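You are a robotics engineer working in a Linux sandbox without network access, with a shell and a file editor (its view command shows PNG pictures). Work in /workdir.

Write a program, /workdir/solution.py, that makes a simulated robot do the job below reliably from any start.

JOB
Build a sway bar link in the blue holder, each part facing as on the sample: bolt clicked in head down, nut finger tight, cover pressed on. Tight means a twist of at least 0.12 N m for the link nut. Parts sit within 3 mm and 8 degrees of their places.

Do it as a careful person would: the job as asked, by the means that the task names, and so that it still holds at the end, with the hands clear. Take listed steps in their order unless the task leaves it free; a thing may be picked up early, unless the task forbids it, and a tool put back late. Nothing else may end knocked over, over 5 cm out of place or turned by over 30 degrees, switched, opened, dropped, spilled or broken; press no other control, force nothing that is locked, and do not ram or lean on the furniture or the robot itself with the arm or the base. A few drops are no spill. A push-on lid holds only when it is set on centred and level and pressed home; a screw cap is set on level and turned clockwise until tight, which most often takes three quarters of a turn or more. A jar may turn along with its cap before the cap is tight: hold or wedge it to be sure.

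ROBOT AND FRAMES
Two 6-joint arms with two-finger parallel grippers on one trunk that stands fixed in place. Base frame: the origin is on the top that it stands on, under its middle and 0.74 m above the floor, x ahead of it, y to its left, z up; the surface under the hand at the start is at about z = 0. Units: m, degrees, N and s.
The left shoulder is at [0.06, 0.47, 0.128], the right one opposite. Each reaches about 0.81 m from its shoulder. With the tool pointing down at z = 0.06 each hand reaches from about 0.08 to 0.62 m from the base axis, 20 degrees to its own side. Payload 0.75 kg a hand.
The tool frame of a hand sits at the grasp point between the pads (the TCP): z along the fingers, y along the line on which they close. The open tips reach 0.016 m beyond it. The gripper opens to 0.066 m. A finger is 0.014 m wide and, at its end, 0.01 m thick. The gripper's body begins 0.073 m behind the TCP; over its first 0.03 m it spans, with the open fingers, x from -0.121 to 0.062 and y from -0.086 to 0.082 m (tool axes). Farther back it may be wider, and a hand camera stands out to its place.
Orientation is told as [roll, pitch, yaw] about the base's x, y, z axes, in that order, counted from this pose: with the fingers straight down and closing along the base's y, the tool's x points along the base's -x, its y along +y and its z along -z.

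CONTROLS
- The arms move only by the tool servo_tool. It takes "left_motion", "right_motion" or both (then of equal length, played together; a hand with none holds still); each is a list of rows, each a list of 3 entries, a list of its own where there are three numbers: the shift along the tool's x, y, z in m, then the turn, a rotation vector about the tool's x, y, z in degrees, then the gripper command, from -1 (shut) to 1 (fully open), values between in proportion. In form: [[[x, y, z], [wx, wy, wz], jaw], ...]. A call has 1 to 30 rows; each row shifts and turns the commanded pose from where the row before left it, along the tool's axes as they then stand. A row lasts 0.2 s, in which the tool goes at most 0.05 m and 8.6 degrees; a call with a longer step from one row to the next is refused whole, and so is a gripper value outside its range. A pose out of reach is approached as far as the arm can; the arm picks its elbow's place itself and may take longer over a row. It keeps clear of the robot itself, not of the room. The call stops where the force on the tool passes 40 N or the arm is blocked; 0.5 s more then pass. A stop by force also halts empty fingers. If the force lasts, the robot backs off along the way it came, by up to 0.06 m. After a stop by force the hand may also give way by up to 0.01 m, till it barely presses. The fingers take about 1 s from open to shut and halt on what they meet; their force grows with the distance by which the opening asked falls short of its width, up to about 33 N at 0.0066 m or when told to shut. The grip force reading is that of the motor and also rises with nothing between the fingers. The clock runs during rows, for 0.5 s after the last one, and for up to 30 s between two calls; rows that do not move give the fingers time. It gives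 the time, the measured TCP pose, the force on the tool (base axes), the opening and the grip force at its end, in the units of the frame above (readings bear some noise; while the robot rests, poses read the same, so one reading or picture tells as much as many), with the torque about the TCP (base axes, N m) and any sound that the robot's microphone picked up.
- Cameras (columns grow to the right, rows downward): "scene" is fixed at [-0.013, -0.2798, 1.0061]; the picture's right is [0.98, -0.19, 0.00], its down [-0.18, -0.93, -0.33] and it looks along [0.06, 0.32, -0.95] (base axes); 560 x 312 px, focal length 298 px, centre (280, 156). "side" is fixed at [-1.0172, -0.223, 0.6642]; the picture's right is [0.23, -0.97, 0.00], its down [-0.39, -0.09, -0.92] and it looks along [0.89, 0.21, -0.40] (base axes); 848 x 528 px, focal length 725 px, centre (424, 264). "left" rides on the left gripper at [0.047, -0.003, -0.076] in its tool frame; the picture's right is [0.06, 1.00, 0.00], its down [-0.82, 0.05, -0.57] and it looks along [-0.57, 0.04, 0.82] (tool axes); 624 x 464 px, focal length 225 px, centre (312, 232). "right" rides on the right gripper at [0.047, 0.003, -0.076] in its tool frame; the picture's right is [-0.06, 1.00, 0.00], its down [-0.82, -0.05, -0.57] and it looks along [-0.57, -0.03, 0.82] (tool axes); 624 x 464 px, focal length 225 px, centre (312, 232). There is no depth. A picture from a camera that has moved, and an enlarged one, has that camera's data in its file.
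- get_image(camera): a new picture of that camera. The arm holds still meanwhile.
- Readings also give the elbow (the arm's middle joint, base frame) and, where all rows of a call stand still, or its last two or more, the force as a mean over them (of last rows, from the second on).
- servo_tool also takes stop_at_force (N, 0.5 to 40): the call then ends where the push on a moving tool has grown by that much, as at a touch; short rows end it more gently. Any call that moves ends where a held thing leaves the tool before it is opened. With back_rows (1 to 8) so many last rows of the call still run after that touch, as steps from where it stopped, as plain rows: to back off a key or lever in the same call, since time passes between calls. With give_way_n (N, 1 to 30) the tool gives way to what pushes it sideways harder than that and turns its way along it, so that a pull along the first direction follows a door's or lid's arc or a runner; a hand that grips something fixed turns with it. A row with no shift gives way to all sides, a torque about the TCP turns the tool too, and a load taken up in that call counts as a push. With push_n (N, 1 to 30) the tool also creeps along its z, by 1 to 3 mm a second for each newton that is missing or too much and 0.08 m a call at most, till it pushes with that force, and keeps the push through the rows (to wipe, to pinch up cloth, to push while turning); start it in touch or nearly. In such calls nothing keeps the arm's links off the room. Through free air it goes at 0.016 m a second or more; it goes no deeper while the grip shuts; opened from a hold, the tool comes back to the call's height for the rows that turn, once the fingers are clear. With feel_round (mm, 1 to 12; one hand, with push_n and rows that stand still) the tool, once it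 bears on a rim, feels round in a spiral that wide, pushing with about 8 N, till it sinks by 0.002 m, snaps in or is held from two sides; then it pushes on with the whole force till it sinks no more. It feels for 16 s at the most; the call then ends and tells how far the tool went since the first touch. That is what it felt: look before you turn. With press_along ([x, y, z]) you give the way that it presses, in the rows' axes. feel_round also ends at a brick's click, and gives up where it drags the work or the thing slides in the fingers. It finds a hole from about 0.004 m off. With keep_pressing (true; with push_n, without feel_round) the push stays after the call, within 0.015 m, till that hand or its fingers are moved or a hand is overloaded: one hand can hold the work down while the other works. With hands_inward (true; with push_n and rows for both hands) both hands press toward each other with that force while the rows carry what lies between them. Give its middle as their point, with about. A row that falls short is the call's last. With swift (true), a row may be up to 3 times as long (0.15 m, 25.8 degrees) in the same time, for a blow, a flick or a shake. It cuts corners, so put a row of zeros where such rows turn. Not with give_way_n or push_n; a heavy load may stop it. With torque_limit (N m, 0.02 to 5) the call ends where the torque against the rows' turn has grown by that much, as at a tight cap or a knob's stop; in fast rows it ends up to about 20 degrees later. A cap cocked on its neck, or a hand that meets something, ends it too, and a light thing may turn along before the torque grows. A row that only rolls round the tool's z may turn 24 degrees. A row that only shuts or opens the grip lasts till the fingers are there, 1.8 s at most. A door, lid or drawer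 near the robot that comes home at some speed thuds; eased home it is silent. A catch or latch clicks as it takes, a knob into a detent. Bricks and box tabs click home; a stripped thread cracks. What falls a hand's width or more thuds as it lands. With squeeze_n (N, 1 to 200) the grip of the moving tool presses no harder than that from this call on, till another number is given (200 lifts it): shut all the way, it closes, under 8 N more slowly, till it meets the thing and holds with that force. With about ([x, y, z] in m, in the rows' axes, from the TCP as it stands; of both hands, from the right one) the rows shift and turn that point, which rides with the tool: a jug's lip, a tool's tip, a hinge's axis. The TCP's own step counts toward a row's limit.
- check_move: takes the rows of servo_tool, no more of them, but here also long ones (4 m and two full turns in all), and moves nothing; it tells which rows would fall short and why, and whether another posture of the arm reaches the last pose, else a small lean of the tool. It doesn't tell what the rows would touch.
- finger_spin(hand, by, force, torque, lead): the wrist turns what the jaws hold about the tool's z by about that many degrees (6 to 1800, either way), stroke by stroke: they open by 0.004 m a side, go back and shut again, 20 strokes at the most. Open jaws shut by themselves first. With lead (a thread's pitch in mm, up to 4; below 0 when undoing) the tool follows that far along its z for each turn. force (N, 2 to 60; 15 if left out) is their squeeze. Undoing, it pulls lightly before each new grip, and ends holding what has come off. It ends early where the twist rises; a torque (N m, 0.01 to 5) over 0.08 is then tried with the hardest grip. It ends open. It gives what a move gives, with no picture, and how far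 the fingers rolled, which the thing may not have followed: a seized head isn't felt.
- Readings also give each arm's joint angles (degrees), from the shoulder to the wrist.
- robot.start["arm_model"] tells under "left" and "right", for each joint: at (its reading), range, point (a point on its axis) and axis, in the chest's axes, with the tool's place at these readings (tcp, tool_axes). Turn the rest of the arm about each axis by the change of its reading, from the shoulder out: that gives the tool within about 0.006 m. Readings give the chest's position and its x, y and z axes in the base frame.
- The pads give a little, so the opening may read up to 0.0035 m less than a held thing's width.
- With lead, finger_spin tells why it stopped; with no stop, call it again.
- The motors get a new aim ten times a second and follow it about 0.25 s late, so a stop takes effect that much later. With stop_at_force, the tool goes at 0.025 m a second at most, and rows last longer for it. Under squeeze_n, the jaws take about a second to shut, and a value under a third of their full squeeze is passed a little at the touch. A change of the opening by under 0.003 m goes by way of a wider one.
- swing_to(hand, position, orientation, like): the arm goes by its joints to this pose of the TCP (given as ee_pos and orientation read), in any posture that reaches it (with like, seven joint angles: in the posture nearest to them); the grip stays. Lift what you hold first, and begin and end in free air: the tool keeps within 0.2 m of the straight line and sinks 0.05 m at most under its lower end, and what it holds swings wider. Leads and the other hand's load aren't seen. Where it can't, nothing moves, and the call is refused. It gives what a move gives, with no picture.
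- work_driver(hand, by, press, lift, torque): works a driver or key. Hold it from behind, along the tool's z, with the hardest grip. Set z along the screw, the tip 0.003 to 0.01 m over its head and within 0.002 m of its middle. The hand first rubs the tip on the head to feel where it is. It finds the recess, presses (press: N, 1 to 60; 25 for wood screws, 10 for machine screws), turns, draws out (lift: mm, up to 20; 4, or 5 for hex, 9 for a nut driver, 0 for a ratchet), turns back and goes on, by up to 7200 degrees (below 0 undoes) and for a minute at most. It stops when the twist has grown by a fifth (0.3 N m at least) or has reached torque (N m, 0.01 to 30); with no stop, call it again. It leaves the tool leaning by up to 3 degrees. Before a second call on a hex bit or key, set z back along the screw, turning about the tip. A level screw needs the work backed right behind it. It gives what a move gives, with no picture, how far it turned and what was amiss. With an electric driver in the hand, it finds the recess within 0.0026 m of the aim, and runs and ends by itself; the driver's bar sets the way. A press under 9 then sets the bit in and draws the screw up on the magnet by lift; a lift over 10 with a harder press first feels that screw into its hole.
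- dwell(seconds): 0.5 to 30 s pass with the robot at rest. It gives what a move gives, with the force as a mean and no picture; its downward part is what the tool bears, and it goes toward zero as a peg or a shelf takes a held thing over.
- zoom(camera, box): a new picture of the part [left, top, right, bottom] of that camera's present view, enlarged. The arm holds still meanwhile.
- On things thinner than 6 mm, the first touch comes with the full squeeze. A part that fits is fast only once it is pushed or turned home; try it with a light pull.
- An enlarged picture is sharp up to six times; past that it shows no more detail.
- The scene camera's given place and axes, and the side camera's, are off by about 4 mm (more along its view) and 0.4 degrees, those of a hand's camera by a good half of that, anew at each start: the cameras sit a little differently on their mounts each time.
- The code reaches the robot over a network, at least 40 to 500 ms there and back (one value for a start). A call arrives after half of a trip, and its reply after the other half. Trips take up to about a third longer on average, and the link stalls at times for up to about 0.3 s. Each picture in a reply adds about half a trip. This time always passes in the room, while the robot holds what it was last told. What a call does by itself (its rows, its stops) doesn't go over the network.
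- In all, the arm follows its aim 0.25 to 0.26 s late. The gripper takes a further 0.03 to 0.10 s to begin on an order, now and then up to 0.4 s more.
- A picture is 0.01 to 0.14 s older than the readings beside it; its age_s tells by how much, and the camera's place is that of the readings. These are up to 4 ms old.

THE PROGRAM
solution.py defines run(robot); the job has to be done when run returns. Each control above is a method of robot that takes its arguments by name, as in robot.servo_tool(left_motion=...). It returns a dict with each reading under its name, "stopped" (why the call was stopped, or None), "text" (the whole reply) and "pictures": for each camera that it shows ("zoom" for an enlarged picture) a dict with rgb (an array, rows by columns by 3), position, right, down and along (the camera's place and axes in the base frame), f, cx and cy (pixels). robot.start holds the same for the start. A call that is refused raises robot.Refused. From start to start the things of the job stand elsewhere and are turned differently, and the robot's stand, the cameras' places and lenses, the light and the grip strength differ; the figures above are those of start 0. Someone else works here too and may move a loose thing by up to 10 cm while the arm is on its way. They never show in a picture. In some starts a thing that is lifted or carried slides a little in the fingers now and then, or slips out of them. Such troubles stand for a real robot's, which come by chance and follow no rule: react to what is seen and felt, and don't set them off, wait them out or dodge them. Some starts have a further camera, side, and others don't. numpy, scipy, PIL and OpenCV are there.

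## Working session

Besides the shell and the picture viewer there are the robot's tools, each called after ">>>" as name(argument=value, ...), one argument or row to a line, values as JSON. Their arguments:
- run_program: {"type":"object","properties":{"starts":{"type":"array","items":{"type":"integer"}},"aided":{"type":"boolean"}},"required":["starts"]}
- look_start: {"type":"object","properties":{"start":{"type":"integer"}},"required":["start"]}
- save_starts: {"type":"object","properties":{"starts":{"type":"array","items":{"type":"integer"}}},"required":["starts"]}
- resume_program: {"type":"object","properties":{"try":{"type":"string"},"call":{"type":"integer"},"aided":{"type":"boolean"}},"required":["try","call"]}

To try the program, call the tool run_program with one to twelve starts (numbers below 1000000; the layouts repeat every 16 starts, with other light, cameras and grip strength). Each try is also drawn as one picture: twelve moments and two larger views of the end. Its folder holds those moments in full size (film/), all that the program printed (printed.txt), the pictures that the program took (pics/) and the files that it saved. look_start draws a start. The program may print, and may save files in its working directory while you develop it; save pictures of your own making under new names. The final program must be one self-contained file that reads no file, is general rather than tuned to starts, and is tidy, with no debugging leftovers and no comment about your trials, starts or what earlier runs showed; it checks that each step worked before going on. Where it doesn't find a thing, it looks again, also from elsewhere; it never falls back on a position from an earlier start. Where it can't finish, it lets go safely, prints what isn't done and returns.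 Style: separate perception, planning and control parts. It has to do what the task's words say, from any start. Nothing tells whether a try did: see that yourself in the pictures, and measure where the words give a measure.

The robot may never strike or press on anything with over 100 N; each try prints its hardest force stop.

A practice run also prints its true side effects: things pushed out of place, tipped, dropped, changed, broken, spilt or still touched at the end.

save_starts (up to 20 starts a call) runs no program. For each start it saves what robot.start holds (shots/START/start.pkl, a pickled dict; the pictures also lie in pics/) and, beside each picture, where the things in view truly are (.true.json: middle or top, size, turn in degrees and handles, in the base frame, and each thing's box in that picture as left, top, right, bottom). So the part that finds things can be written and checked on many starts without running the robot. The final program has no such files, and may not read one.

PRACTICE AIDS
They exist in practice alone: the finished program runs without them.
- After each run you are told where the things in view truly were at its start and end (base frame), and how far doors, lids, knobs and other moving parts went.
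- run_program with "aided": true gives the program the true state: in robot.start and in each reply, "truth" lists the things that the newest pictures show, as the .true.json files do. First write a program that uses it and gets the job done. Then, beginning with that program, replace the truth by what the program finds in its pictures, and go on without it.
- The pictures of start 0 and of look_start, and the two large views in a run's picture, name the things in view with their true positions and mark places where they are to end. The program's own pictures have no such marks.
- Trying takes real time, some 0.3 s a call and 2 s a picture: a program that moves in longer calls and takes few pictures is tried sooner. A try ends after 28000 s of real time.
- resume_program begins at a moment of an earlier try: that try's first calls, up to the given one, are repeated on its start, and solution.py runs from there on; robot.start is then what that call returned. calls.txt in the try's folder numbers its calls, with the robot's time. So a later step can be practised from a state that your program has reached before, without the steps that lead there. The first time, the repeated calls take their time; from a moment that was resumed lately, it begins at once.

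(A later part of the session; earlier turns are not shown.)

```bash
cd /workdir; cat src/j_plan.py
```

```text
# ======================================================================
# Planning: the steps of the job
# ======================================================================

BOLT_TOP, NUT_HEIGHT, THREAD_PITCH = 0.186, 0.1773, 1.5 * MM


def bolt_end(point):
    return Pose(None, flat(point) + (BOLT_TOP - BOLT_END.high[2]) * UP)


class Step:
    """A part's place on the link: the way that its axis faces and the height (mm) of its middle. Its mouth, so far
    up from its middle, meets what it goes into or onto at the height of the entry."""

    def __init__(self, kind, facing, height, entry=BOLT_TOP / MM, mouth=None):
        self.kind, self.facing, self.height, self.entry = kind, facing, height * MM, entry * MM
        self.mouth = -kind.half if mouth is None else mouth * MM

    def target(self, point):
        """The shape at the top of the link that the part is aimed at, and its pose over a point."""
        return (NUT.shape, Pose(None, flat(point) + NUT_HEIGHT * UP)) if self.kind is COVER else (BOLT_END, bolt_end(point))

    def ups(self, pose):
        """The ends of a part at a pose that may point up on the link."""
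        return [pose.axis, -pose.axis] if self.kind.two_ended else [self.facing * pose.axis]

    def up_in_hand(self, pose):
        return min(self.ups(pose), key=lambda up: up[2])

    def tilt(self, pose):
        return min(angle_between(up, UP) for up in self.ups(pose))

    def seat(self, holder):
        return Pose(holder.R @ (FLIPPED if self.facing < 0 else rot_z(30 * DEG)), holder.p + self.height * UP)


STEPS = [Step(BOLT, 1, 104, entry=29),
         Step(WASHER, 1, 32.6), Step(BUSHING, 1, 41.2), Step(BUSHING, -1, 61.4), Step(WASHER, -1, 70, mouth=1.5),
         Step(SPACER, 1, 101),
         Step(WASHER, 1, 132), Step(BUSHING, 1, 140.7), Step(BUSHING, -1, 161), Step(WASHER, -1, 169.7, mouth=1.5),
         Step(NUT, 1, NUT_HEIGHT / MM), Step(COVER, 1, 181.7, entry=181.3)]


def first_step(kind):
    return next(step for step in STEPS if step.kind is kind)


# ======================================================================
# Planning: where the hands go
# ======================================================================

PARKED = {side: Pose(grip_axes(0), (0.27, SHOULDER[side][1], 0.28)) for side in SIDES}
YAWS = np.arange(-180, 180, 10) * DEG
HOVER = 45 * MM
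PAD_X = 2 * MM
HOLDS = {WASHER: (0, 6), BUSHING: (0, 7), SPACER: (-8, 8), BOLT: (70, 8), NUT: (0, 2.5), COVER: (0, 4)}
LEANS = [np.array(group) * DEG for group in ((10,), (0, 20, -15, 30, -30), (40, -40, 50, -50, 60, -60))]
LOOKOUT_STANDS = [(0.03, 0), (0, 0), (0.06, 0), (0.03, 0.04), (0.03, -0.03), (0.1, 0), (0, 0.08), (0, 0.03, 25), (0, 0.03, 40)]
TABLE_PITCHES = np.array([-35, 55]) * DEG


class Stuck(Exception):
    """A step of the job cannot be done as things stand."""


class Halted(Stuck):
    """A move was cut short."""


def other_side(side):
    return SIDES[side == "left"]


def waist_toward(side, point):
    way = point - SHOULDER[side]
    return float(np.arctan2(way[1], way[0]))


def strain(q):
    """How awkward a posture is: with the wrist wound up or straight, or the arm stretched."""
    return (q[5] / 2.2) ** 2 + q[3] ** 2 + 0.3 / q[4] + 0.15 / (q[2] - 18 * DEG)


def nut_grasp(nut, yaw):
    """The pose, turned by about yaw, that has the fingers on two flats of the nut on the bolt."""
    return Pose(grip_axes(yaw + wrap(nut.yaw + 30 * DEG - yaw, 60 * DEG)), nut.p + (TIP_Z - 2 * MM) * UP)


def lowest(balls):
    return float((balls[:, 2] - balls[:, 3]).min())


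class Grasp:
    """How a hand takes a part: the fingertips reach by bite past a point that lies so far up the part's axis."""

    def __init__(self, side, part, up, R, clearance):
        self.side, self.part, self.up, self.R, self.clearance = side, part, up, R, clearance
        self.along, self.bite = (x * MM for x in HOLDS[part.kind])
        self.by_ends, self.cost = abs(up @ R[:, 1]) > 0.9, np.inf
        self.width = 2 * part.kind.half if self.by_ends else part.kind.width
        self.hold = (self.bite + 2.5 * MM) * UP if self.by_ends else self.along * up

    @property
    def pinch(self):
        return np.array([0 if self.part.kind is NUT else PAD_X, 0, TIP_Z - self.bite])

    @property
    def tool(self):
        return Pose(self.R, self.part.pose.p + self.hold - self.R @ self.pinch)

    @property
    def load(self):
        return Part(self.part.kind, self.tool.inv * self.part.pose, 0.0)

    @property
    def opening(self):
        return self.width + 2 * self.clearance

    def backed(self, distance):
        return self.tool.moved(-distance * self.R[:, 2])

    def clear_floor(self, floor):
        tips = self.tool([(x, y * self.opening / 2, TIP_Z) for x in (-3.5 * MM, 8 * MM) for y in (-1, 1)])
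        self.bite -= max(0.0, floor + 1.8 * MM - tips[:, 2].min()) / max(-self.R[2, 2], 0.3)

    def rate(self, space):
        """Whether the way in is free; if so, set a cost that grows as room gets scarce and the posture awkward."""
        way = [self.backed(d) for d in (0, 8 * MM, 20 * MM, HOVER)]
        if self.bite > 1.4 * MM and space.gap(way) > 0:
            tall = Space(space.side, [b for b in space.blocks if b.name not in FLOORS], space.balls)
            room = min(tall.gap([self.backed(d) for d in (0, 12 * MM)]), 14 * MM) + 0.8 * self.clearance
            self.cost = (20 * MM - room) / (5 * MM) + strain(space.reach(self.tool)) + 6 * abs(self.R[2, 1])
            self.cost += max(0.0, 20 * MM - space.leeways(way).min()) / (6 * MM)
            self.cost += max(0.0, 3 * MM - self.bite) / MM
            if self.part.kind is SPACER:
                sight_line = self.tool(HAND_CAMERA[self.side]) - self.part.pose.p
                self.cost += 3 * max(0.0, 1 - angle_between(sight_line, self.up) / (16 * DEG))
        return self.cost < np.inf


class Offer:
    """How a hand presents its load for a step: upright, with the tool turned by about yaw and the mouth at a place."""

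    def __init__(self, load, step, holder, yaw):
        self.load, self.step, self.seat, self.yaw = load, step, step.seat(holder), yaw
        self.place, self.cost = holder.p + step.entry * UP, np.inf

    @property
    def mouth(self):
        return self.load.pose.p + self.step.mouth * self.step.up_in_hand(self.load.pose)

    def tool(self, height=0.0):
        R = grip_axes(self.yaw)
        R = turn_onto(R @ self.step.up_in_hand(self.load.pose), UP) @ R
        if self.step.kind is BOLT:
            R = rot_z(wrap(self.seat.yaw - Pose(R @ self.load.pose.R).yaw, 60 * DEG)) @ R
        return Pose(R, self.place + height * UP - R @ self.mouth)


class Planner:
    def __init__(self, scene, hands):
        self.scene, self.hands, self.failed_grasps = scene, hands, []

    def balls(self, width, load=None):
        return np.vstack([gripper_balls(width)] + ([load.balls] if load else []))

    def space(self, side, width=None, load=None, but=(), alone=True):
        """The room of an arm whose fingers are so far apart and hold the load; alone, as if the other were parked."""
        far = self.hands[other_side(side)]
        q = joints_for(far.side, PARKED[far.side]) if alone else far.true_joints
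        tool = tool_at(far.side, q)
        arm = [Cloud(placed(self.balls(far.width, far.load), tool), 5 * MM, "other hand"),
               Cloud(arm_balls(far.side, q, tool.p - HAND_LENGTH * tool.axis), 10 * MM, "other arm")]
        width = self.hands[side].width if width is None else width
        return Space(side, self.scene.blocks(but) + arm, self.balls(width, load))

    def route(self, hand, goal, berth=20 * MM, but=()):
        space = self.space(hand.side, max(hand.width, hand.opening), hand.load, but, alone=False)
        target = space.reach(goal)
        path = None if target is None else space.route(hand.true_joints, target, berth)
        if path is None:
            raise Stuck(f"the {hand.side} arm finds no free way")
        return path

    def blindness(self, side, tool, part):
        """How poorly a hand's camera would see a part: the share that is hidden, and more where looks have failed."""
        eye, points = tool(HAND_CAMERA[side]), part.balls[:, :3]
        rays = points[:, None] + np.linspace(0, 1, 40)[:, None] * (eye - points)[:, None]
        hidden = np.zeros(len(points), bool)
        for block in self.scene.screens(part):
            hidden |= (block.distance(rays) < -block.berth).any(1)
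        failed = sum(angle_between(flat(way), flat(eye - part.pose.p)) < 35 * DEG for way in self.scene.failed_looks(part))
        return hidden.mean() + 0.5 * failed

    def lookouts(self, side, point, turn, pitch, distance, berth):
        """Poses from which the hand's camera looks at a point, turned about so far from the arm's own way."""
        space, waist = self.space(side, FULL_WIDTH), waist_toward(side, point)

        def lookout(yaw, back, more, lean=0):
            R = rot_z(waist) @ rot_y(lean * DEG) @ grip_axes(yaw, pitch)
            return Pose(R, point - back * heading(waist) - R[:, 2] * (distance + more))

        for change in np.array([0, 15, -15, 30, -30, 50, -50, 70, -70, 100, -100]) * DEG:
            poses = (lookout(turn + change, *stand) for stand in LOOKOUT_STANDS)
            yield from islice((pose for pose in poses if space.gap([pose]) > berth and space.leeways([pose]) > 15 * MM), 1)

    def choose(self, step):
        """The waiting part that is best turned for a step."""
        def cost(part):
            tilt = step.tilt(part.pose)
            return tilt + 0.4 * len(self.scene.failed_looks(part)) + (0.3 * np.sign(tilt - 1) if part.peg else 0)
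        return min(self.scene.waiting(step.kind), key=cost, default=None)

    def free_grasps(self, side, part, up, orientations, clearances):
        """The grasps of a part, with the tool in any of some orientations, that have a free way in; the best first."""
        floor, found = self.scene.floor(part.pose.p), []
        floor += np.clip(lowest(part.balls) - floor, -1 * MM, 2 * MM)
        for clearance in clearances:
            grasps = [Grasp(side, part, up, R, clearance) for R in orientations if R[2, 2] < -0.45 and abs(R[2, 1]) < 0.45]
            space = self.space(side, grasps[0].opening if grasps else 0, but=[part])
            space.blocks = [b for b in space.blocks if norm(b.pose.p - part.pose.p) < b.reach + 0.5]
            for grasp in grasps:
                grasp.clear_floor(floor)
                if grasp.rate(space):
                    grasp.cost += 3 * self.blindness(side, grasp.backed(HOVER), part)
                    found.append(grasp)
        return sorted(found, key=lambda grasp: grasp.cost)

    def grasps(self, side, part, up, leans):
        """The free ways to grasp a part across; up is the end of its axis that the tool comes from, but for the lean."""
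        level, turns = rot_z(np.arctan2(up[1], up[0])) @ rot_y(angle_between(up, UP)), YAWS
        if part.kind is NUT:
            level, turns = turn_onto(part.pose.axis, up) @ part.pose.R, np.arange(-150, 180, 60) * DEG
        orientations = [level @ grip_axes(turn, lean) for lean in leans for turn in turns]
        return self.free_grasps(side, part, up, orientations, (7 * MM, 4 * MM))

    def end_grasps(self, side, part, up):
        """The free ways to grasp the lying spacer by its two ends, which serve only to move it."""
        if part.kind is not SPACER or abs(up[2]) > 0.3:
            return []
        orientations = [grip_axes(np.arctan2(up[1], up[0]) + 90 * DEG, lean) for lean in np.arange(-50, 51, 10) * DEG]
        return self.free_grasps(side, part, up, orientations, (5 * MM, 3 * MM, 2 * MM))

    def is_allowed(self, grasp):
        """Whether a grasp has not failed before and, with some room to spare, keeps clear of the arm's own foot."""
        tool, inward = grasp.tool, flat(SHOULDER[grasp.side] - grasp.tool.p)
        if any(norm(tool.p - bad.p) < 10 * MM and norm(tool.minus(bad)[3:]) < 15 * DEG for bad in self.failed_grasps):
            return False
        return norm(inward) > 0.27 or self.hands[grasp.side].may_reach(
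            [grasp.backed(distance).moved(5 * MM * unit(inward)) for distance in (HOVER, HOVER / 2, -2 * MM)])

    def offer(self, side, load, step):
        """The easiest way for an arm to present a load, if there is one."""
        if abs(load.pose.axis[1]) > 0.7:
            return None
        space = self.space(side, load.kind.width + 10 * MM)
        offers = [Offer(load, step, self.scene.fixture("holder"), yaw) for yaw in YAWS]
        for offer in offers:
            gap = space.gap([offer.tool(height) for height in (-8 * MM, 0, 10 * MM)])
            if gap > 0:
                offer.cost = strain(space.reach(offer.tool(5 * MM))) + max(0.0, 1 - gap / 0.02)
        best = min(offers, key=lambda offer: offer.cost)
        return best if best.cost < np.inf else None

    def direct_grasp(self, part, step):
        """The best grasp with which a part can be mounted without being set down again."""
        rated = []
        for leans in [(0,)] if part.kind is NUT else LEANS:
            for side, up, lean in product(SIDES, step.ups(part.pose), leans):
                for grasp in islice(filter(self.is_allowed, self.grasps(side, part, up, [lean])), 1):
                    offer = self.offer(side, grasp.load, step)
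                    if offer:
                        rated.append((grasp.cost + offer.cost + abs(lean - 10 * DEG) + self.idle(side), grasp))
            if rated and min(cost for cost, _ in rated) < 4:
                break
        return min(rated, key=lambda pair: pair[0])[1] if rated else None

    def idle(self, side):
        return 0.3 * self.hands[side].parked

    def turning_grasp(self, part, step):
        """The best grasp for setting a part down again, turned as far as can be toward the step's facing."""
        def cost(grasp):
            up = step.up_in_hand(grasp.load.pose)
            left = min(angle_between(grip_axes(0, pitch) @ up, UP) for pitch in np.linspace(*TABLE_PITCHES, 19))
            return grasp.cost + (9 if grasp.by_ends else left / (4 * DEG))
        leans = np.array([0, 15, -15, 25, -25, 35, -35, 45, -45, 55, -55, 75, -75, 90, -90]) * DEG
        grasps = [grasp for side in SIDES for up in (part.pose.axis, -part.pose.axis) if up[2] > -0.5
                  for grasp in self.grasps(side, part, up, leans) + self.end_grasps(side, part, up)]
        return next(filter(self.is_allowed, sorted(grasps, key=cost)), None)

    def lift(self, hand, part):
        """Where a hand takes a part that it has just gripped: straight up, or also out from under the link's rings."""
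        space, start = self.space(hand.side, load=hand.load, but=[part]), hand.pose
        space.blocks = [block for block in space.blocks if block.name not in FLOORS]
        outward = unit(flat(part.pose.p - self.scene.fixture("holder").p)) * (part.peg is None)
        goals = [start.moved(35 * MM * UP + out * MM * outward) for out in (0, 12, 25)]
        return max(goals, key=lambda goal: min(space.gap([start.toward(goal, share) for share in (0.25, 0.5, 1)]), 5 * MM))

    def in_the_way(self):
        """The loose parts that will be hard to get at once the link stands next to them."""
        return [part for part in self.scene.parts
                if part.peg is None and norm(flat(part.pose.p - self.scene.fixture("holder").p)) < 0.06]

    def free_spots(self):
        """Places on the table with much room around them, the roomiest first."""
        spots = np.array([(x, y, 0.02) for x in np.arange(-0.04, 0.33, 0.02) for y in np.arange(-0.34, 0.35, 0.02)])
        spots = spots[cdist(spots, list(SHOULDER.values())).min(1) > 0.27]
        room = np.min([block.distance(spots) for block in self.scene.blocks()[1:]], axis=0)
        chosen = []
        for k in np.argsort(-np.minimum(room, 0.09) + 0.03 * np.linalg.norm(spots - (0.18, 0, 0), axis=1)):
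            if room[k] > 0.035 and self.scene.on_table(spots[k], 0.06) and all(norm(spots[k] - s) > 0.05 for s in chosen):
                chosen.append(spots[k])
        return [flat(spot) for spot in chosen]

    def settings(self, hand, step):
        """Tool poses that set the load down on a free spot, those that leave it best turned for the step first."""
        load, space = hand.load, self.space(hand.side, min(hand.width + 12 * MM, FULL_WIDTH))
        up, spots = step.up_in_hand(load.pose), self.free_spots()
        for pitch in sorted(np.arange(-50, 81, 5) * DEG, key=lambda a: angle_between(grip_axes(0, a) @ up, UP) + abs(a) / 50):
            tilted = Pose(grip_axes(0, pitch))
            rest = 1 * MM - lowest(placed(load.balls, tilted))
            height = max(rest, 3 * MM - lowest(placed(space.balls, tilted)))
            for spot in spots if height - rest < (30 if load.kind is WASHER else 4) * MM else []:
                tools = [Pose(R, spot + height * UP - flat(R @ load.pose.p)) for R in (grip_axes(a, pitch) for a in YAWS[::2])]
                tools = [tool for tool in tools if space.gap([tool, tool.moved(0.04 * UP)]) > 2 * MM]
                yield from sorted(tools, key=lambda tool: strain(space.reach(tool)))[:6:2]

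    def setting(self, hand, step):
        """A pose for setting the load down, if possible one from which it can be mounted with the next grasp."""
        tools = list(islice(self.settings(hand, step), 8))
        for tool in tools:
            if self.direct_grasp(Part(hand.load.kind, tool * hand.load.pose, 0.0), step):
                return tool
        if not tools:
            raise Stuck(f"there is no room to set the {hand.load.kind.name} down")
        return tools[0]

    def tip_lookout(self, hand, offer, lens):
        """A pose close to an offer's from which the camera sees the bolt's tip past the load."""
        space, wrist = self.space(hand.side, load=hand.load), Pose(None, (0, 0, -HAND_LENGTH))
        shape, end = offer.step.target(offer.place)
        hiders, rated = [hidden_by(hand.load.kind.shape, hand.pose * hand.load.pose)], []
        clear = BOLT_TOP - offer.step.entry + offer.step.mouth + offer.step.kind.half
        for height, swing in product(np.array([7, 14, 24, 36]) * MM, np.array([0, 3, 5, 7, 9, 12, -5]) * DEG):
            tool = offer.tool(clear + height) * wrist * Pose(rot_y(-swing)) * wrist.inv
            if space.gap([tool.toward(offer.tool(clear + 7 * MM), share) for share in (0, 0.3, 0.6)]) > 4 * MM:
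                pose = hand.pose * tool.inv * end
                seen = len(visible_edges(lens, shape, pose, hiders)[0])
                whole = len(shape.edges(pose.inv(lens.pose.p), shape.size / 25)[0])
                rated.append((min(seen / whole, 0.95) - norm(tool.p - offer.tool().p) / 0.1, tool))
        if not rated:
            raise Stuck("the hand's camera cannot be brought to see the bolt's tip")
        return max(rated, key=lambda pair: pair[0])[1]

    def over_link(self, height):
        """The nearer arm, and its pose with the wrist not rolled and the fingertips on the link's axis at a height."""
        point = self.scene.fixture("holder").p + (height + TIP_Z) * UP
        side = min(SIDES, key=lambda side: norm(point - SHOULDER[side]))
        return side, Pose(grip_axes(waist_toward(side, point)), point)

    def way_out(self, hand):
        """How far a hand has to go straight up to be clear of everything."""
        space, heights = self.space(hand.side, load=hand.load), np.arange(0, 0.14, 0.005)
        gaps = [min(space.gap([hand.pose.moved(height * UP)]), 12 * MM) for height in heights]
        return heights[np.argmax(gaps)]

    def deepest(self, hand, offer):
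        """How far below the entry the hand can follow its load down the bolt."""
        space = self.space(hand.side, hand.width)
        wide = self.space(hand.side, hand.width + 12 * MM)
        full = offer.step.entry - offer.step.height - offer.step.mouth - 5 * MM
        depth = min(8 * MM, full)
        while depth < full and min(s.gap([offer.tool(-depth - 7 * MM)]) for s in (space, wide)) > 1 * MM:
            depth += 3 * MM
        return depth
```

```bash
cd /workdir; cat src/m_skills.py src/l_rig.py
```

```text
# ======================================================================
# Control: taking parts and setting them down
# ======================================================================

FOUND, SURE = 0.3, 0.45


class Handling:
    """Picks parts up, keeps track of them in the hand, and sets them down."""

    def __init__(self, rig):
        self.rig, self.scene, self.eyes, self.planner = rig, rig.scene, rig.eyes, rig.planner

    def missed(self, hand, part):
        """Note that a part is not there for a hand; one on a peg is given up only after some more looks."""
        self.scene.mirages.append((part.kind, part.pose.p, hand.pose(HAND_CAMERA[hand.side])))
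        if part.peg is None or len(self.scene.failed_looks(part)) > 1:
            self.scene.forget(part)
        return Stuck(f"a {part.kind.name} is not where it was seen")

    def examine(self, part):
        """Tell from close by how a loose part lies."""
        hand = self.rig.look_at(part.pose.p, 10 * DEG, 0.04 + part.kind.half, part=part)
        view = self.eyes.at(hand.side, corners(part.kind.shape, part.pose), 15 * MM)
        fit = self.scene.study(view, part)
        note('examined', part.kind.name, part.pose.p * 1000, part.pose.axis, '->', fit.pose.p * 1000, fit.pose.axis, [(round(f.score, 2), round(angle_between(f.pose.axis, UP) / DEG)) for f in best_fit.all])
        if fit.score < FOUND:
            raise self.missed(hand, part)
        part.pose, part.doubt, part.examined = fit.pose, 1.5 * MM, True

    def refit(self, hand, grasp, reach):
        """Fit the part of a grasp in an enlarged picture, near where it is believed to be."""
        part = grasp.part
        kind = part.kind
        shape, target = (BOLT_END, part.pose * BOLT_TIP) if kind is BOLT else (kind.shape, part.pose)
        view = self.eyes.at(hand.side, corners(shape, target), reach + 3 * MM)
        prior = spread((5 * MM, 5 * MM, 1.5 * MM), (1 if kind is BOLT else 4) * DEG, 20 * DEG, target.axis)
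        hiders = self.scene.hiders(target.p, [part])
        fit = best_of(locate(view, shape, start, prior, reach, hiders, keep=2) for start in spins(shape, target))
        fit = settled(view, kind, fit, hiders)
        pose = fit.pose * target.inv * part.pose
        note('refit', kind.name, round(fit.score, 2), pose.minus(part.pose) * np.repeat([1000, 1 / DEG], 3), pose.p * 1000)
        if fit.score < FOUND:
            raise self.missed(hand, part)
        if kind is NUT:
            grasp.R = rot_z(wrap(pose.minus(part.pose)[5], 60 * DEG)) @ grasp.R
        part.pose = pose

    def take(self, grasp):
        hand, part = self.rig.hands[grasp.side], grasp.part
        note('TAKE', part.kind.name, part.peg, grasp.side, 'cost %.1f clearance %.0f bite %.1f' % (grasp.cost, grasp.clearance / MM, grasp.bite / MM), 'axis', grasp.R[:, 2])
        hand.set_opening(grasp.opening)
        self.rig.travel(hand, grasp.backed(HOVER))
        self.refit(hand, grasp, 8 * MM)
        above = grasp.bite + 4 * MM + min(part.kind.half - grasp.along, 12 * MM)
        hand.slide(grasp.backed(above))
        self.refit(hand, grasp, 3 * MM)
        hand.settle(grasp.backed(above), grasp.pinch, 1.2 * MM)
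        hand.slide(grasp.tool)
        hand.settle(grasp.tool, grasp.pinch, 0.8 * MM, (3 if grasp.by_ends else 0.8) * MM)
        hand.open(0, rest=4)
        note('gripped', round(hand.width * 1000, 1), hand.pose.inv(grasp.tool.p) * 1000)
        if not -4 * MM < hand.width - grasp.width < 3.5 * MM:
            hand.open(grasp.opening)
            raise self.missed(hand, part)
        hand.load = Part(part.kind, hand.pose.inv * part.pose, 0.0)
        hand.load.pose.p[1] = 0
        try:
            hand.slide(self.planner.lift(hand, part))
        finally:
            if hand.holds:
                self.scene.forget(part)
        self.check_load(hand)

    def check_load(self, hand):
        """Find how the load lies in the fingers; returns by what angle it has turned there."""
        load, kind = hand.load, hand.load.kind
        if not hand.holds:
            raise Stuck(f"the {kind.name} has slipped out of the fingers")
        before = load.pose
        fit = self.sight_bolt(hand) if kind is BOLT else self.sight_load(hand)
        new = hand.pose.inv * fit.pose
        note('load', round(fit.score, 2), new.minus(before) * np.repeat([1000, 1 / DEG], 3), new.p * 1000, new.axis / DEG)
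        if fit.score < FOUND:
            raise Stuck(f"the {kind.name} is not seen in the fingers")
        load.pose = new
        return min(angle_between(new.axis, axis) for axis in (before.axis, -before.axis)[:1 + kind.two_ended])

    def sight_load(self, hand):
        """Fit the load where it was; only if it is not clearly there, also as if it had swivelled in the fingers."""
        load, kind = hand.load, hand.load.kind
        hiders = [hidden_by(BOLT.shape, part.pose) for part in self.scene.stack[:1]]
        pose = hand.pose * load.pose
        view = self.eyes.at(hand.side, corners(kind.shape, pose), 6 * MM)
        fit = fit_held(view, kind.shape, pose, hiders)
        unmoved = norm(fit.pose.p - pose.p) < 1.2 * MM and angle_between(fit.pose.axis, pose.axis) < 2.5 * DEG
        if fit.score < (FOUND if unmoved else SURE):
            pivot = hand.pose * Pose(None, (PAD_X, 0, min(load.pose.p[2], TIP_Z - 4 * MM)))
            swivelled = fit_swivelled(view, kind, pose, pivot, hiders)
            centred = abs(hand.pose.inv(swivelled.pose.p)[1]) < 2 * MM
            note('   unsure', round(fit.score, 2), fit.count, round(swivelled.score, 2), swivelled.count, centred)
            if centred and swivelled.score > fit.score + 0.08 and swivelled.worth() > 1.1 * fit.worth():
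                return swivelled
        return fit

    def sight_bolt(self, hand):
        load = hand.load
        view = self.eyes.at(hand.side, corners(BOLT_END, hand.pose * load.pose * BOLT_TIP), 6 * MM)
        fit = fit_held(view, BOLT_END, hand.pose * load.pose * BOLT_TIP)
        if fit.score > FOUND:
            note('   end', round(fit.score, 2), hand.pose.inv(fit.pose.p) * 1000)
            held = Pose(load.pose.R, hand.pose.inv(fit.pose.p)) * BOLT_TIP.inv
            for reach in (8 * MM, 30 * MM):
                view = self.eyes.at(hand.side, (hand.pose * held)([(0, 0, -0.079)]), 12 * MM + reach)
                fit = fit_head(view, hand.pose * held, reach)
                if fit.score > FOUND:
                    break
        return fit

    def let_go(self, hand):
        if hand.opening == 0:
            hand.open(hand.width + 12 * MM)
        hand.load = None

    def set_down(self, hand, step):
        tool, load = self.planner.setting(hand, step), hand.load
        note('SET DOWN', tool.p * 1000, 'axis', tool.axis, 'tilt', step.tilt(tool * load.pose) / DEG)
        self.rig.travel(hand, tool.moved(0.035 * UP), 12 * MM)
        hand.slide(tool.moved(4 * MM * UP))
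        hand.sink(hand.pose(load.pose.p)[2] - tool(load.pose.p)[2] + 3 * MM, load.pose.p)
        hand.relax()
        note('set', (hand.pose(load.pose.p) - tool(load.pose.p)) * 1000, hand.force)
        self.scene.parts.append(Part(load.kind, hand.pose * load.pose, 5 * MM))
        self.let_go(hand)
        hand.slide(hand.pose.moved(0.04 * UP))
        hand.rise(self.planner.way_out(hand))

    def pick_up(self, part, step, direct=True):
        """Take a part so that it can be mounted or else turned toward that; one that is new is only examined."""
        if not part.examined:
            return self.examine(part)
        grasp = direct and self.planner.direct_grasp(part, step) or self.planner.turning_grasp(part, step)
        if grasp is None:
            part.examined, self.planner.failed_grasps = False, []
            raise Stuck(f"neither hand can get at a {part.kind.name}")
        try:
            self.take(grasp)
        except Stuck:
            self.planner.failed_grasps.append(grasp.tool)
            part.examined = part.peg is not None
            raise

    def make_room(self):
        """Move the loose parts that lie right beside the link's place to free spots."""
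        for _ in range(12):
            hand, parts = self.rig.loaded_hand(), self.planner.in_the_way()
            if hand:
                self.set_down(hand, first_step(hand.load.kind))
            elif parts:
                self.pick_up(parts[0], first_step(parts[0].kind), direct=False)

    def fetch(self, step):
        """Take a part for a step, turning it over first if need be; returns the hand's offer of it."""
        for _ in range(16):
            hand, part = self.rig.loaded_hand(), self.planner.choose(step)
            if hand:
                offer = self.planner.offer(hand.side, hand.load, step)
                if offer:
                    return hand, offer
                self.set_down(hand, step)
            elif part:
                self.pick_up(part, step)
            else:
                raise Stuck(f"no {step.kind.name} is found")
        raise Stuck(f"the {step.kind.name} could not be turned the right way up")


# ======================================================================
# Control: moving about and looking
# ======================================================================

WORK_AREA = np.array([(x, y, z) for x in (-0.15, 0.40) for y in (-0.42, 0.42) for z in (0, 0.05)]
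                     + [(x, y, 0.2) for x in (-0.12, 0.38) for y in (-0.2, 0.2)])
SEARCH_PLACES = [(-0.02, 0.17), (0.2, 0.3), (0.22, 0.08), (0.22, -0.1), (0.2, -0.3), (-0.02, -0.2)]
FAR_LOOKS = [(0, 0, 0.28), (80, 0, 0.23), (-80, 0, 0.23), (0, -20, 0.24), (0, 30, 0.22)]
NEAR_LOOKS = [(-50, 0, 0.2), (60, 0, 0.12)]


class Rig:
    """The robot with what it knows: it moves its hands clear of things, and looks."""

    def __init__(self, robot):
        self.link = Link(robot)
        self.calibration = Calibration(robot.start)
        self.hands = {side: Hand(self.link, side, self.calibration) for side in SIDES}
        self.eyes = Eyes(self.link, self.calibration, self.hands)
        self.scene = Scene(self.calibration)
        self.planner = Planner(self.scene, self.hands)

    def loaded_hand(self):
        return next((hand for hand in self.hands.values() if hand.load), None)

    def travel(self, hand, goal, berth=20 * MM, but=()):
        self.park(self.hands[other_side(hand.side)])
        hand.follow(self.planner.route(hand, goal, berth, but))

    def come_down(self, hand, goal):
        """Go to a pose close over something by way of a higher one, as a long move may end too low."""
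        self.travel(hand, hand.raised(goal, 14 * MM), 15 * MM)
        hand.slide(hand.raised(goal, 2 * MM))
        hand.settle(goal, within=2 * MM, tries=4)

    def park(self, hand):
        if not hand.parked:
            hand.follow(self.planner.route(hand, PARKED[hand.side]))
            hand.anchor()

    def draw_back(self):
        """Take both hands up and out of the scene camera's view, before anything is known of the table."""
        for side, hand in self.hands.items():
            tucked = joints_for(side, Pose(grip_axes(hand.q[0]), flat(SHOULDER[side]) + 0.33 * heading(hand.q[0]) + 0.3 * UP))
            hand.follow([hand.true_joints, tucked, joints_for(side, PARKED[side])])
            hand.anchor()

    def hiders(self, hand, point, but=()):
        """Tests for what the hand's load and the parts about a point hide."""
        load = [hidden_by(hand.load.kind.shape, hand.pose * hand.load.pose)] if hand.load else []
        return load + self.scene.hiders(point, but)

    def look_at(self, point, pitch, distance, turn=0.0, part=None):
        """Bring a hand's camera to see a point, and the part there, from close by; returns that hand."""
        rated = []
        for side, hand in self.hands.items():
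            effort = norm(flat(point - SHOULDER[side])) + 0.3 * self.planner.idle(side) + bool(hand.load)
            poses = self.planner.lookouts(side, point, turn, pitch, distance, 15 * MM)
            for rank, pose in enumerate(poses if part else islice(poses, 1)):
                blindness = self.planner.blindness(side, pose, part) if part else 0
                rated.append((effort + 0.02 * rank + blindness, hand, pose))
        if not rated:
            raise Stuck("neither hand's camera can be brought to the place")
        _, hand, pose = min(rated, key=lambda entry: entry[0])
        if not hand.load:
            hand.set_opening(FULL_WIDTH)
        self.travel(hand, pose, 15 * MM)
        return hand

    def sight_fingertips(self, hand):
        """Learn how the camera sits on the hand."""
        shape = fingertips(FULL_WIDTH)
        view = self.eyes.at(hand.side, corners(shape, hand.pose), 12 * MM)
        view.blind[:] = False
        tool = self.calibration.tool(hand.side, view.q)
        prior = spread(8 * MM, 0.05 * DEG, 0.5 * DEG, view.pose.axis)
        fit = shaken(view, shape, locate(view, shape, tool, prior, 8 * MM), prior, depth_shakes(view, tool, 0.015))
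        note('tips', hand.side, round(fit.score, 2))
        return fit.score > 0.4 and self.calibration.learn(view, fit)

    def sight_fixture(self, hand, name):
        """Learn from a fixture where the hand truly is."""
        shape, pose = FIXTURES[name], self.scene.fixture(name)
        doubt = self.calibration.doubt(self.eyes.lens(hand.side), name)
        view = self.eyes.at(hand.side, corners(shape, pose), 2.5 * doubt + 4 * MM)
        view.blind |= silhouette(view, POLE, Pose())
        hiders = self.hiders(hand, pose.p, [part for part in self.scene.parts if part.peg]) if doubt < 3 * MM else ()
        fit = fit_fixture(view, shape, self.scene.stocked(name), pose, doubt, hiders)
        taken = fit.score > 0.35 and self.calibration.learn(view, fit, name)
        note('fixture', hand.side, name, 'doubt %.1f score %.2f' % (doubt / MM, fit.score), taken, self.calibration.last[0], self.calibration.last[1] * np.repeat([1000, 1 / DEG], 3))
        return taken

    def sight_from(self, hand, names, turn, pitch, distance):
        """Sight the nearest of some fixtures that the hand can get a look at in this way."""
        shoulder = SHOULDER[hand.side]
        for name in sorted(self.scene.fixtures & names, key=lambda name: norm(self.scene.fixture(name).p - shoulder)):
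            for pose in self.planner.lookouts(hand.side, self.scene.fixture(name).p, turn * DEG, pitch * DEG, distance, 20 * MM):
                self.travel(hand, pose)
                return self.sight_fixture(hand, name)
        return False

    def calibrate(self, hand):
        for looks in (FAR_LOOKS, FAR_LOOKS[:1] + FAR_LOOKS[:0:-1]):
            self.sight_fingertips(hand)
            boards = self.scene.fixtures - {"holder"} or {"holder"}
            taken = sum(self.sight_from(hand, boards, *look) for look in looks)
            self.sight_fingertips(hand)
            if taken >= 3:
                for look in NEAR_LOOKS:
                    self.sight_from(hand, {"holder"}, *look)
                return
            self.calibration.unlearn([s for s in self.calibration.sightings if s.source == hand.side])
        raise Stuck(f"the {hand.side} hand cannot tell where it is")

    def overview(self):
        for hand in self.hands.values():
            self.park(hand)
        return self.eyes.mosaic("scene", WORK_AREA, 0.75 * MM)

    def get_bearings(self):
        """Find the fixtures, learn from them where the hands truly are, and find the parts."""
        view = self.overview()
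        self.scene.note_layout(view)
        if not self.scene.fixtures:
            raise Stuck("neither the holder nor a parts board is seen")
        for hand in self.hands.values():
            self.calibrate(hand)
        self.scene.note_layout(self.calibration.adopt(view))
        self.scene.note_parts(view)
        self.search(layout=True)
        if "holder" not in self.scene.fixtures:
            raise Stuck("the holder is not found")

    def search(self, layout=False):
        """Look with the hands' cameras for the parts that are still missing, or for the rest of the layout too."""
        for x, y in SEARCH_PLACES:
            kinds = [kind for kind in KINDS if self.scene.lacks(kind)]
            if kinds or layout and self.scene.unknown():
                note('search', self.scene.unknown(), x, y)
                hand = self.look_at(np.array([x, y, 0]), -10 * DEG, 0.25 if layout else 0.2)
                around = [(x + dx, y + dy, 0) for dx in (-0.17, 0.17) for dy in (-0.17, 0.17)]
                view = self.eyes.mosaic(hand.side, np.array(around), 0.7 * MM)
                if layout:
                    self.scene.note_layout(view)
                self.scene.note_parts(view, kinds)

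    def survey(self):
        """Bring what is known of the table up to date."""
        view = self.overview()
        self.scene.follow_boards(view)
        self.scene.note_layout(view)
        self.scene.note_parts(view)
        self.search()
```

```bash
cd /workdir; cat src/i_scene.py src/d_models.py
```

```text
# ======================================================================
# Perception: what is known of the things on the table
# ======================================================================

FLOORS = {"table", *FIXTURES}


class Part:
    def __init__(self, kind, pose, doubt, peg=None):
        self.kind, self.pose, self.doubt, self.peg = kind, pose, doubt, peg
        self.examined, self.unseen = peg is not None, False

    @property
    def balls(self):
        return part_balls(self.kind, self.pose)

    def blocks(self):
        if self.kind is BOLT:
            return [Block(self.pose, (5 * MM, BOLT.half), self.doubt, "bolt"),
                    Block(self.pose * Pose(None, (0, 0, 3.2 * MM - BOLT.half)), (9.3 * MM, 3.2 * MM), self.doubt, "head")]
        return [Block(self.pose, (self.kind.radius, self.kind.half), self.doubt, self.kind.name)]


class Scene:
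    """The fixtures, the parts that wait, the parts that are mounted, and whatever else is in the way."""

    def __init__(self, calibration):
        self.calibration = calibration
        self.fixtures, self.emptied = set(), set()
        self.sample, self.clutter = None, []
        self.table = np.zeros(PLAN.shape[:2], bool)
        self.parts, self.stack, self.mirages = [], [], []

    def fixture(self, name):
        return self.calibration.landmark(name)

    def stocked(self, name):
        """The shape of a fixture with the rings that are still on its pegs."""
        rings = [Placed(kind.shape, place) for k, (kind, place) in enumerate(PEGGED[name])
                 if kind is not BOLT and (name, k) not in self.emptied]
        return Shape(FIXTURES[name].solids + rings, FIXTURES[name].pockets)

    def waiting(self, kind):
        return [part for part in self.parts if part.kind is kind]

    def lacks(self, kind):
        return len(self.waiting(kind)) + sum(part.kind is kind and not part.unseen for part in self.stack) < kind.count

    def floor(self, point):
        """The height of the table or plate under a point."""
        for name in self.fixtures:
            if (np.abs(self.fixture(name).inv(point)[:2]) < FIXTURES[name].high[:2]).all():
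                return 8 * MM if name == "holder" else 9 * MM
        return 0.0

    def on_table(self, point, margin=0.0):
        cell = np.round((point[:2] - PLAN[0, 0]) / CELL).astype(int)
        low, high = cell - int(margin / CELL), cell + int(margin / CELL) + 1
        return (low >= 0).all() and (high <= self.table.shape).all() and self.table[low[0]:high[0], low[1]:high[1]].all()

    def fixed_blocks(self):
        blocks = ROBOT_BLOCKS + OUTSKIRTS + [Block(pose, half, 2 * MM, "clutter") for pose, half in self.clutter]
        if self.sample is not None:
            blocks += [column(self.sample, 0.058, 0, 0.022, 0, "sample"), column(self.sample, 0.018, 0, 0.19, 6 * MM, "sample")]
        for name in self.fixtures:
            pose, half = self.fixture(name), FIXTURES[name].high[:2]
            blocks.append(Block(pose, np.r_[half, self.floor(pose.p)], 0, name))
            blocks += [column(pose(np.array([x, y, 0]) * MM), r * MM, 0, top * MM, 0, "peg") for x, y, r, top in STUDS[name]]
        return blocks

    def blocks(self, but=()):
        return [TABLE] + self.fixed_blocks() + [b for part in self.parts + self.stack if part not in but for b in part.blocks()]

    def screens(self, part):
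        """The tall blocks near a part that may hide it."""
        return [block for block in self.blocks([part]) if block.name not in (*FLOORS, "peg")
                and norm(flat(block.pose.p - part.pose.p)) < 0.15]

    def hiders(self, point, but=()):
        return [hidden_by(part.kind.shape, part.pose) for part in self.stack + self.parts
                if part not in but and norm(flat(part.pose.p - point)) < 0.12]

    def failed_looks(self, part):
        """The ways from which such a part was not found at this place."""
        return [eye - place for kind, place, eye in self.mirages if kind is part.kind and norm(place - part.pose.p) < 0.015]

    def masks(self, view):
        """The view's colours, with the robot's own fixed parts blanked out."""
        view.blind |= silhouette(view, POLE, Pose())
        for shoulder in SHOULDER.values():
            view.blind |= silhouette(view, ARM_FOOT, Pose(None, flat(shoulder)))
        return colour_masks(view)

    def note_fixtures(self, view):
        masks = self.masks(view)
        fits = find_boards(view, masks) if not self.fixtures >= {"bolt board", "nut board"} else {}
        if "holder" not in self.fixtures:
            fits["holder"] = find_holder(view, masks)
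        for name, fit in fits.items():
            if fit and fit.score > 0.33 and name not in self.fixtures:
                self.calibration.place_landmark(name, fit.pose)
                if self.calibration.learn(view, fit, name):
                    self.fixtures.add(name)

    def follow_boards(self, view):
        """Find the boards again if they have been moved."""
        masks = self.masks(view)
        for name in self.fixtures - {"holder"}:
            shape, pose = self.stocked(name), self.fixture(name)
            score = fit_edges(view, shape, pose, spread(1.5 * MM, 0.3 * DEG), (2.5, 1.5, 1.2)).score
            if score < 0.4:
                slabs = [slab * Pose(rot_z(turn)) for slab in find_slabs(view, masks) for turn in (0, np.pi)]
                fits = [fit_flat(view, shape, slab) for slab in slabs if norm(slab.p - pose.p) < 0.13]
                fit = best_of(fits) if fits else Fit(view, pose)
                note('board', name, score, fit.score, fit.pose.p - pose.p)
                if fit.score > max(0.45, score + 0.15):
                    self.calibration.place_landmark(name, fit.pose)
                    self.calibration.learn(view, fit, name)

    def note_surroundings(self, view):
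        masks = self.masks(view)
        seen = cv2.findNonZero((self.table | find_table(view, masks)).astype(np.uint8))
        if seen is not None:
            self.table = cv2.fillConvexPoly(np.zeros(self.table.shape, np.uint8), cv2.convexHull(seen), 1) > 0
        sample = find_sample(view, masks, [self.fixture(name) for name in self.fixtures - {"holder"}])
        if sample is not None and (self.sample is None or view.source == "scene"):
            self.sample = sample
        for pose, half in find_clutter(view, masks, self.table):
            known = [box for box in self.clutter if norm(box[0].p - pose.p) < 0.03]
            if self.floor(pose.p) == 0 and all(norm(half) > 0.9 * norm(box[1]) for box in known):
                self.clutter = [box for box in self.clutter if not any(box is k for k in known)] + [(pose, half)]

    def expect_pegged_parts(self):
        """Put the parts that are still on their pegs where their boards are now believed to be."""
        self.parts = [part for part in self.parts if part.peg is None]
        for name in self.fixtures:
            for k, (kind, place) in enumerate(PEGGED[name]):
                if (name, k) not in self.emptied:
                    self.parts.append(Part(kind, self.fixture(name) * place, 1.5 * MM, (name, k)))

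    def note_layout(self, view):
        self.note_fixtures(view)
        self.note_surroundings(view)
        self.expect_pegged_parts()

    def unknown(self):
        """The names of the things that have not been found."""
        return ([name for name in FIXTURES if name not in self.fixtures] + ["sample"] * (self.sample is None)
                + [kind.name for kind in KINDS if self.lacks(kind)])

    def forget(self, part):
        self.parts.remove(part)
        self.emptied.add(part.peg)

    def note_parts(self, view, kinds=KINDS):
        """Bring the list of waiting parts up to date with a view."""
        masks = self.masks(view)
        background = masks["table"] | masks["wood"] | masks["blue"]
        taken = np.zeros_like(view.blind) if self.sample is None else silhouette(view, SAMPLE_BULK, Pose(None, self.sample))
        if "holder" in self.fixtures:
            taken |= silhouette(view, HOLDER_STUDS, self.fixture("holder"))
        for part in self.stack:
            taken |= silhouette(view, part.kind.shape, part.pose)
        taken = cv2.dilate(taken.astype(np.uint8), disc(3)) > 0
        for kind in kinds:
            plain = kind in (BUSHING, COVER, SPACER)
            for part in self.waiting(kind) if plain else []:
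                outline = silhouette(view, kind.shape, part.pose)
                if outline.any() and view.shows(part.pose.p, 8) and background[outline].mean() > 0.8:
                    self.forget(part)
            if plain or self.lacks(kind):
                self.note_kind(view, masks[kind.colour] & ~taken, kind)

    def likely_poses(self, view, kind, pixel, way):
        pegs = [self.fixture(name) * place for name in self.fixtures for own, place in PEGGED[name] if own is kind]
        pegs = [pose for pose in pegs if norm(view.at_height(pixel, pose.p[2]) - pose.p) < 5 * MM]
        return pegs + resting_poses(view, kind, pixel, self.floor, way)

    def study(self, view, part):
        """Fit a part in a close view, whichever way it lies."""
        kind, expected = part.kind, view.pixels(part.pose.p)
        hiders = self.hiders(part.pose.p, [part])
        found = blobs(view, colour_masks(view)[kind.colour], kind)
        pixel, way = min(found, key=lambda blob: norm(blob[0] - expected), default=(expected, None))
        poses = self.likely_poses(view, kind, pixel, way) + slide_to_edges(view, kind.shape, part.pose, 8 * MM, hiders)
        return best_fit(view, kind, poses, hiders, height=6 * MM)

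    def guesses(self, view, mask, kind):
        """Rough poses for each spot of a view that may be a part, with a test of how well a fitted pose matches it."""
        def match(pose):
            return colour_match(view, mask, kind.shape, pose)
        for pixel, way in blobs(view, mask, kind):
            poses = self.likely_poses(view, kind, pixel, way)
            if max(map(match, poses[:2])) > 0.25:
                yield poses, match
        for pixel, contrast in dark_bores(view) if kind is SPACER else []:
            top = view.at_height(pixel, 2 * kind.half + self.floor(view.at_height(pixel, 2 * kind.half + 4 * MM)))
            yield [Pose(None, top - kind.half * UP)], lambda pose, contrast=contrast: 0.4 + contrast

    def explains(self, view, kind, point):
        """Whether a known part lies on the line of sight to a point."""
        return any(norm(np.cross(part.pose.p - point, unit(point - view.pose.p))) < (5 if part.kind is kind else 10) * MM
                   for part in self.parts)

    def note_kind(self, view, mask, kind):
        solid, found = [block for block in self.fixed_blocks() if block.name not in FIXTURES], []
        for poses, match in self.guesses(view, mask, kind):
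            if self.on_table(poses[0].p) and not self.explains(view, kind, poses[0].p):
                fit = best_fit(view, kind, poses, height=2 * MM)
                note('   seen', kind.name, fit.pose.p * 1000, fit.pose.axis, round(fit.score, 2), round(match(fit.pose), 2))
                free = min(block.distance(fit.pose(np.outer([-0.7, 0, 0.7], kind.half * UP))).min() for block in solid) > 0
                if free and fit.score > 0.25 and match(fit.pose) > 0.4 and fit.score + match(fit.pose) > 0.85:
                    doubted = 0.4 * len(self.failed_looks(Part(kind, fit.pose, 0.0)))
                    found.append((fit.score + match(fit.pose) - doubted, fit.pose))
        for _, pose in sorted(found, key=lambda x: -x[0])[:kind.count]:
            twin = [part for part in self.waiting(kind) if norm(part.pose.p - pose.p) < 0.8 * kind.width]
            if not any(norm(part.pose.p - pose.p) < 4 * MM for part in twin):
                for part in twin:
                    self.forget(part)
                if kind is not SPACER or self.lacks(kind):
                    self.parts.append(Part(kind, pose, 3 * MM))


# ======================================================================
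# Perception: the things of the job (sizes in mm, z along each part's axis)
# ======================================================================

def bore(radius, low, high):
    pocket = post(radius, low, high)
    pocket.solid = cv2.dilate(pocket.solid.astype(np.uint8), np.ones((5, 5))).astype(bool)
    return pocket


def peg(at, top):
    return Lathe([(0, 9), (7.5, 9), (7.5, 19), (4, 19), (4, top), (0, top)], at)


WASHER_SHAPE = Shape([Lathe([(5.46, -3.56), (12.6, -3.56), (16.62, 0.53), (16.62, 3.52), (15.34, 3.52), (12.29, -1.55),
                             (5.46, -1.55)])])
BUSHING_SHAPE = Shape([Lathe([(6.61, -10.34), (10.58, -10.34), (13.12, -6.19), (14.05, -2.64), (14.05, 4.81), (13.27, 5.75),
                              (9.01, 5.75), (9.01, 9.8), (8.56, 10.3), (6.34, 10.3), (5.27, 8.31), (5.27, -8.31)],
                             crease=48 * DEG)])
SPACER_SHAPE = Shape([Lathe([(5.39, -27.5), (7.56, -27.5), (8.02, -26.9), (8.02, 26.9), (7.56, 27.5), (5.39, 27.5)])])
COVER_SHAPE = Shape([Lathe([(10.8, -8.6), (13.23, -8.6), (13.23, 7.12), (11.7, 8.6), (0, 8.6), (0, 6), (10.8, 6)])])
NUT_SHAPE = Shape([Prism(hexagon(17.08), -4, 4)], [bore(5.37, -4, 4)])
BOLT_SHAPE = Shape([Prism(hexagon(16.2), -82, -76.5), Prism(hexagon(16.2), -76.5, -75.6, hexagon(13.8)),
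                    Lathe([(0, -75.6), (4.75, -75.6), (4.75, 53.4), (4.9, 53.5), (4.9, 80.73), (3.92, 82), (0, 82)])])
BOLT_END = Shape([Lathe([(0, -16.6), (4.9, -16.6), (4.9, 10.73), (3.92, 12), (0, 12)])])
BOLT_HEAD = Shape(BOLT_SHAPE.solids[:2] + [post(4.75, -75.6, -45)])
BOLT_TIP = Pose(None, (0, 0, 0.07))
HOLDER = Shape([Prism(rectangle(69.4, 109.4), 0, 7.7), post(12, 8, 29)]
               + [post(7, 8, 9.3, (0, y)) for y in (-42, 42)]
               + [Prism(hexagon(10, (0, y), 0), 9.3, 14) for y in (-42, 42)],
               [Prism(hexagon(17.1, turn=0), 23, 29, skin=-0.05 * MM)])
HOLDER_STUDS = Shape(HOLDER.solids[1:])
BOARD = Shape([Prism(rectangle(140, 210), 0, 9)])
BOLT_CUP = Shape([Lathe([(10, 9), (14, 9), (14, 34), (10, 34)], (-30, 65))])
BOLT_BOARD = Shape(BOARD.solids + BOLT_CUP.solids + [peg((-30, 0), 33), peg((35, -65), 25)])
NUT_BOARD = Shape(BOARD.solids + [peg((-30, 0), 25), post(8, 9, 11.5, (35, -65))])


class Kind:
    """A kind of part: its shape and colour, and the (tilt in degrees, height in mm) at which it can lie."""

    def __init__(self, name, shape, colour, count, width, rests, two_ended=False):
        self.name, self.shape, self.colour, self.count = name, shape, colour, count
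        self.width, self.rests, self.two_ended = width * MM, rests, two_ended
        self.radius, self.half = max(shape.high[:2]), shape.high[2]


WASHER = Kind("washer", WASHER_SHAPE, "gold", 4, 32, [(0, 3.5), (180, 3.3)])
BUSHING = Kind("bushing", BUSHING_SHAPE, "red", 4, 27, [(0, 10), (180, 10), (90, 13.5), (65, 13), (30, 14), (125, 14)])
SPACER = Kind("spacer", SPACER_SHAPE, "black", 1, 15, [(0, 27.5), (90, 7.5)], two_ended=True)
COVER = Kind("cover", COVER_SHAPE, "yellow", 1, 25, [(0, 8.5), (180, 8.3), (90, 12.5)])
NUT = Kind("nut", NUT_SHAPE, "steel", 1, 17, [(0, 4), (90, 8.5)], two_ended=True)
BOLT = Kind("bolt", BOLT_SHAPE, "steel", 1, 10, [(91, 6.5)])
KINDS = (BUSHING, COVER, SPACER, WASHER, NUT, BOLT)
FLIPPED = rot_y(np.pi)
FIXTURES = {"holder": HOLDER, "bolt board": BOLT_BOARD, "nut board": NUT_BOARD}
SHARED_PEGS = [(BUSHING, Pose(FLIPPED, (0.035, 0.065, 0.0293))), (WASHER, Pose(None, (0.035, 0, 0.0225))),
               (WASHER, Pose(FLIPPED, (-0.03, -0.065, 0.0176)))]
PEGGED = {"bolt board": SHARED_PEGS + [(BOLT, Pose(None, (-0.03, 0.065, 0.091)))],
          "nut board": SHARED_PEGS + [(NUT, Pose(None, (-0.03, 0.065, 0.023)))], "holder": []}
STUDS = {"holder": [(0, 0, 12, 29), (0, 42, 7, 14), (0, -42, 7, 14)],
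         "bolt board": [(-30, 65, 14, 34), (35, 65, 6, 33), (35, 0, 6, 26), (-30, -65, 6, 26), (-30, 0, 7, 33), (35, -65, 7, 25)],
         "nut board": [(-30, 65, 6, 26), (35, 65, 6, 33), (35, 0, 6, 26), (-30, -65, 6, 26), (-30, 0, 7, 25), (35, -65, 8, 12)]}
SAMPLE = Shape([Prism(rectangle(78, 78), 0, 20), Placed(COVER_SHAPE, Pose(None, (0, 0, 0.1795)))])
SAMPLE_BULK = Shape([post(58, 0, 22), post(20, 22, 192)])
POLE = Shape([Prism(hexagon(38), 95, 600, hexagon(38, (-184, 0))), post(52, 0, 50), post(42, 50, 85), post(30, 85, 112)])
ARM_FOOT = Shape([post(112, 0, 20), post(66, 20, 200), Prism(np.array(rectangle(140, 104)) - (135, 0), 0, 72)])
TIP_X, TIP_Z = 2.4 * MM, 16.7 * MM


def fingertips(width):
    """The outline that the hand's camera shows of its two fingertips, in the tool's frame."""
    outline = np.array([(12.9, 8.9, -5.3), (7.6, 1.85, 16.7), (7.6, 0, 16.7), (-2.8, 0, 16.7), (-8.1, 1.55, -5.3)])
    return Shape([Wire((outline + [0, width / MM / 2, 0]) * [1, sign, 1]) for sign in (-1, 1)])


def fingers(width):
    """A shape that holds both fingers, in the tool's frame."""
    def section(sign, x_low, x_high, y_low, y_high):
        corners = [(x_high, y_low), (x_high, y_high), (x_low, y_high), (x_low, y_low)]
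        return [(x, sign * (y + width / MM / 2)) for x, y in corners][::sign]
    return Shape([Prism(section(sign, -25.5, 30.5, 5.8, 34), -73, 17.2, section(sign, -3.2, 8.0, -0.4, 2.4))
                  for sign in (-1, 1)])
```

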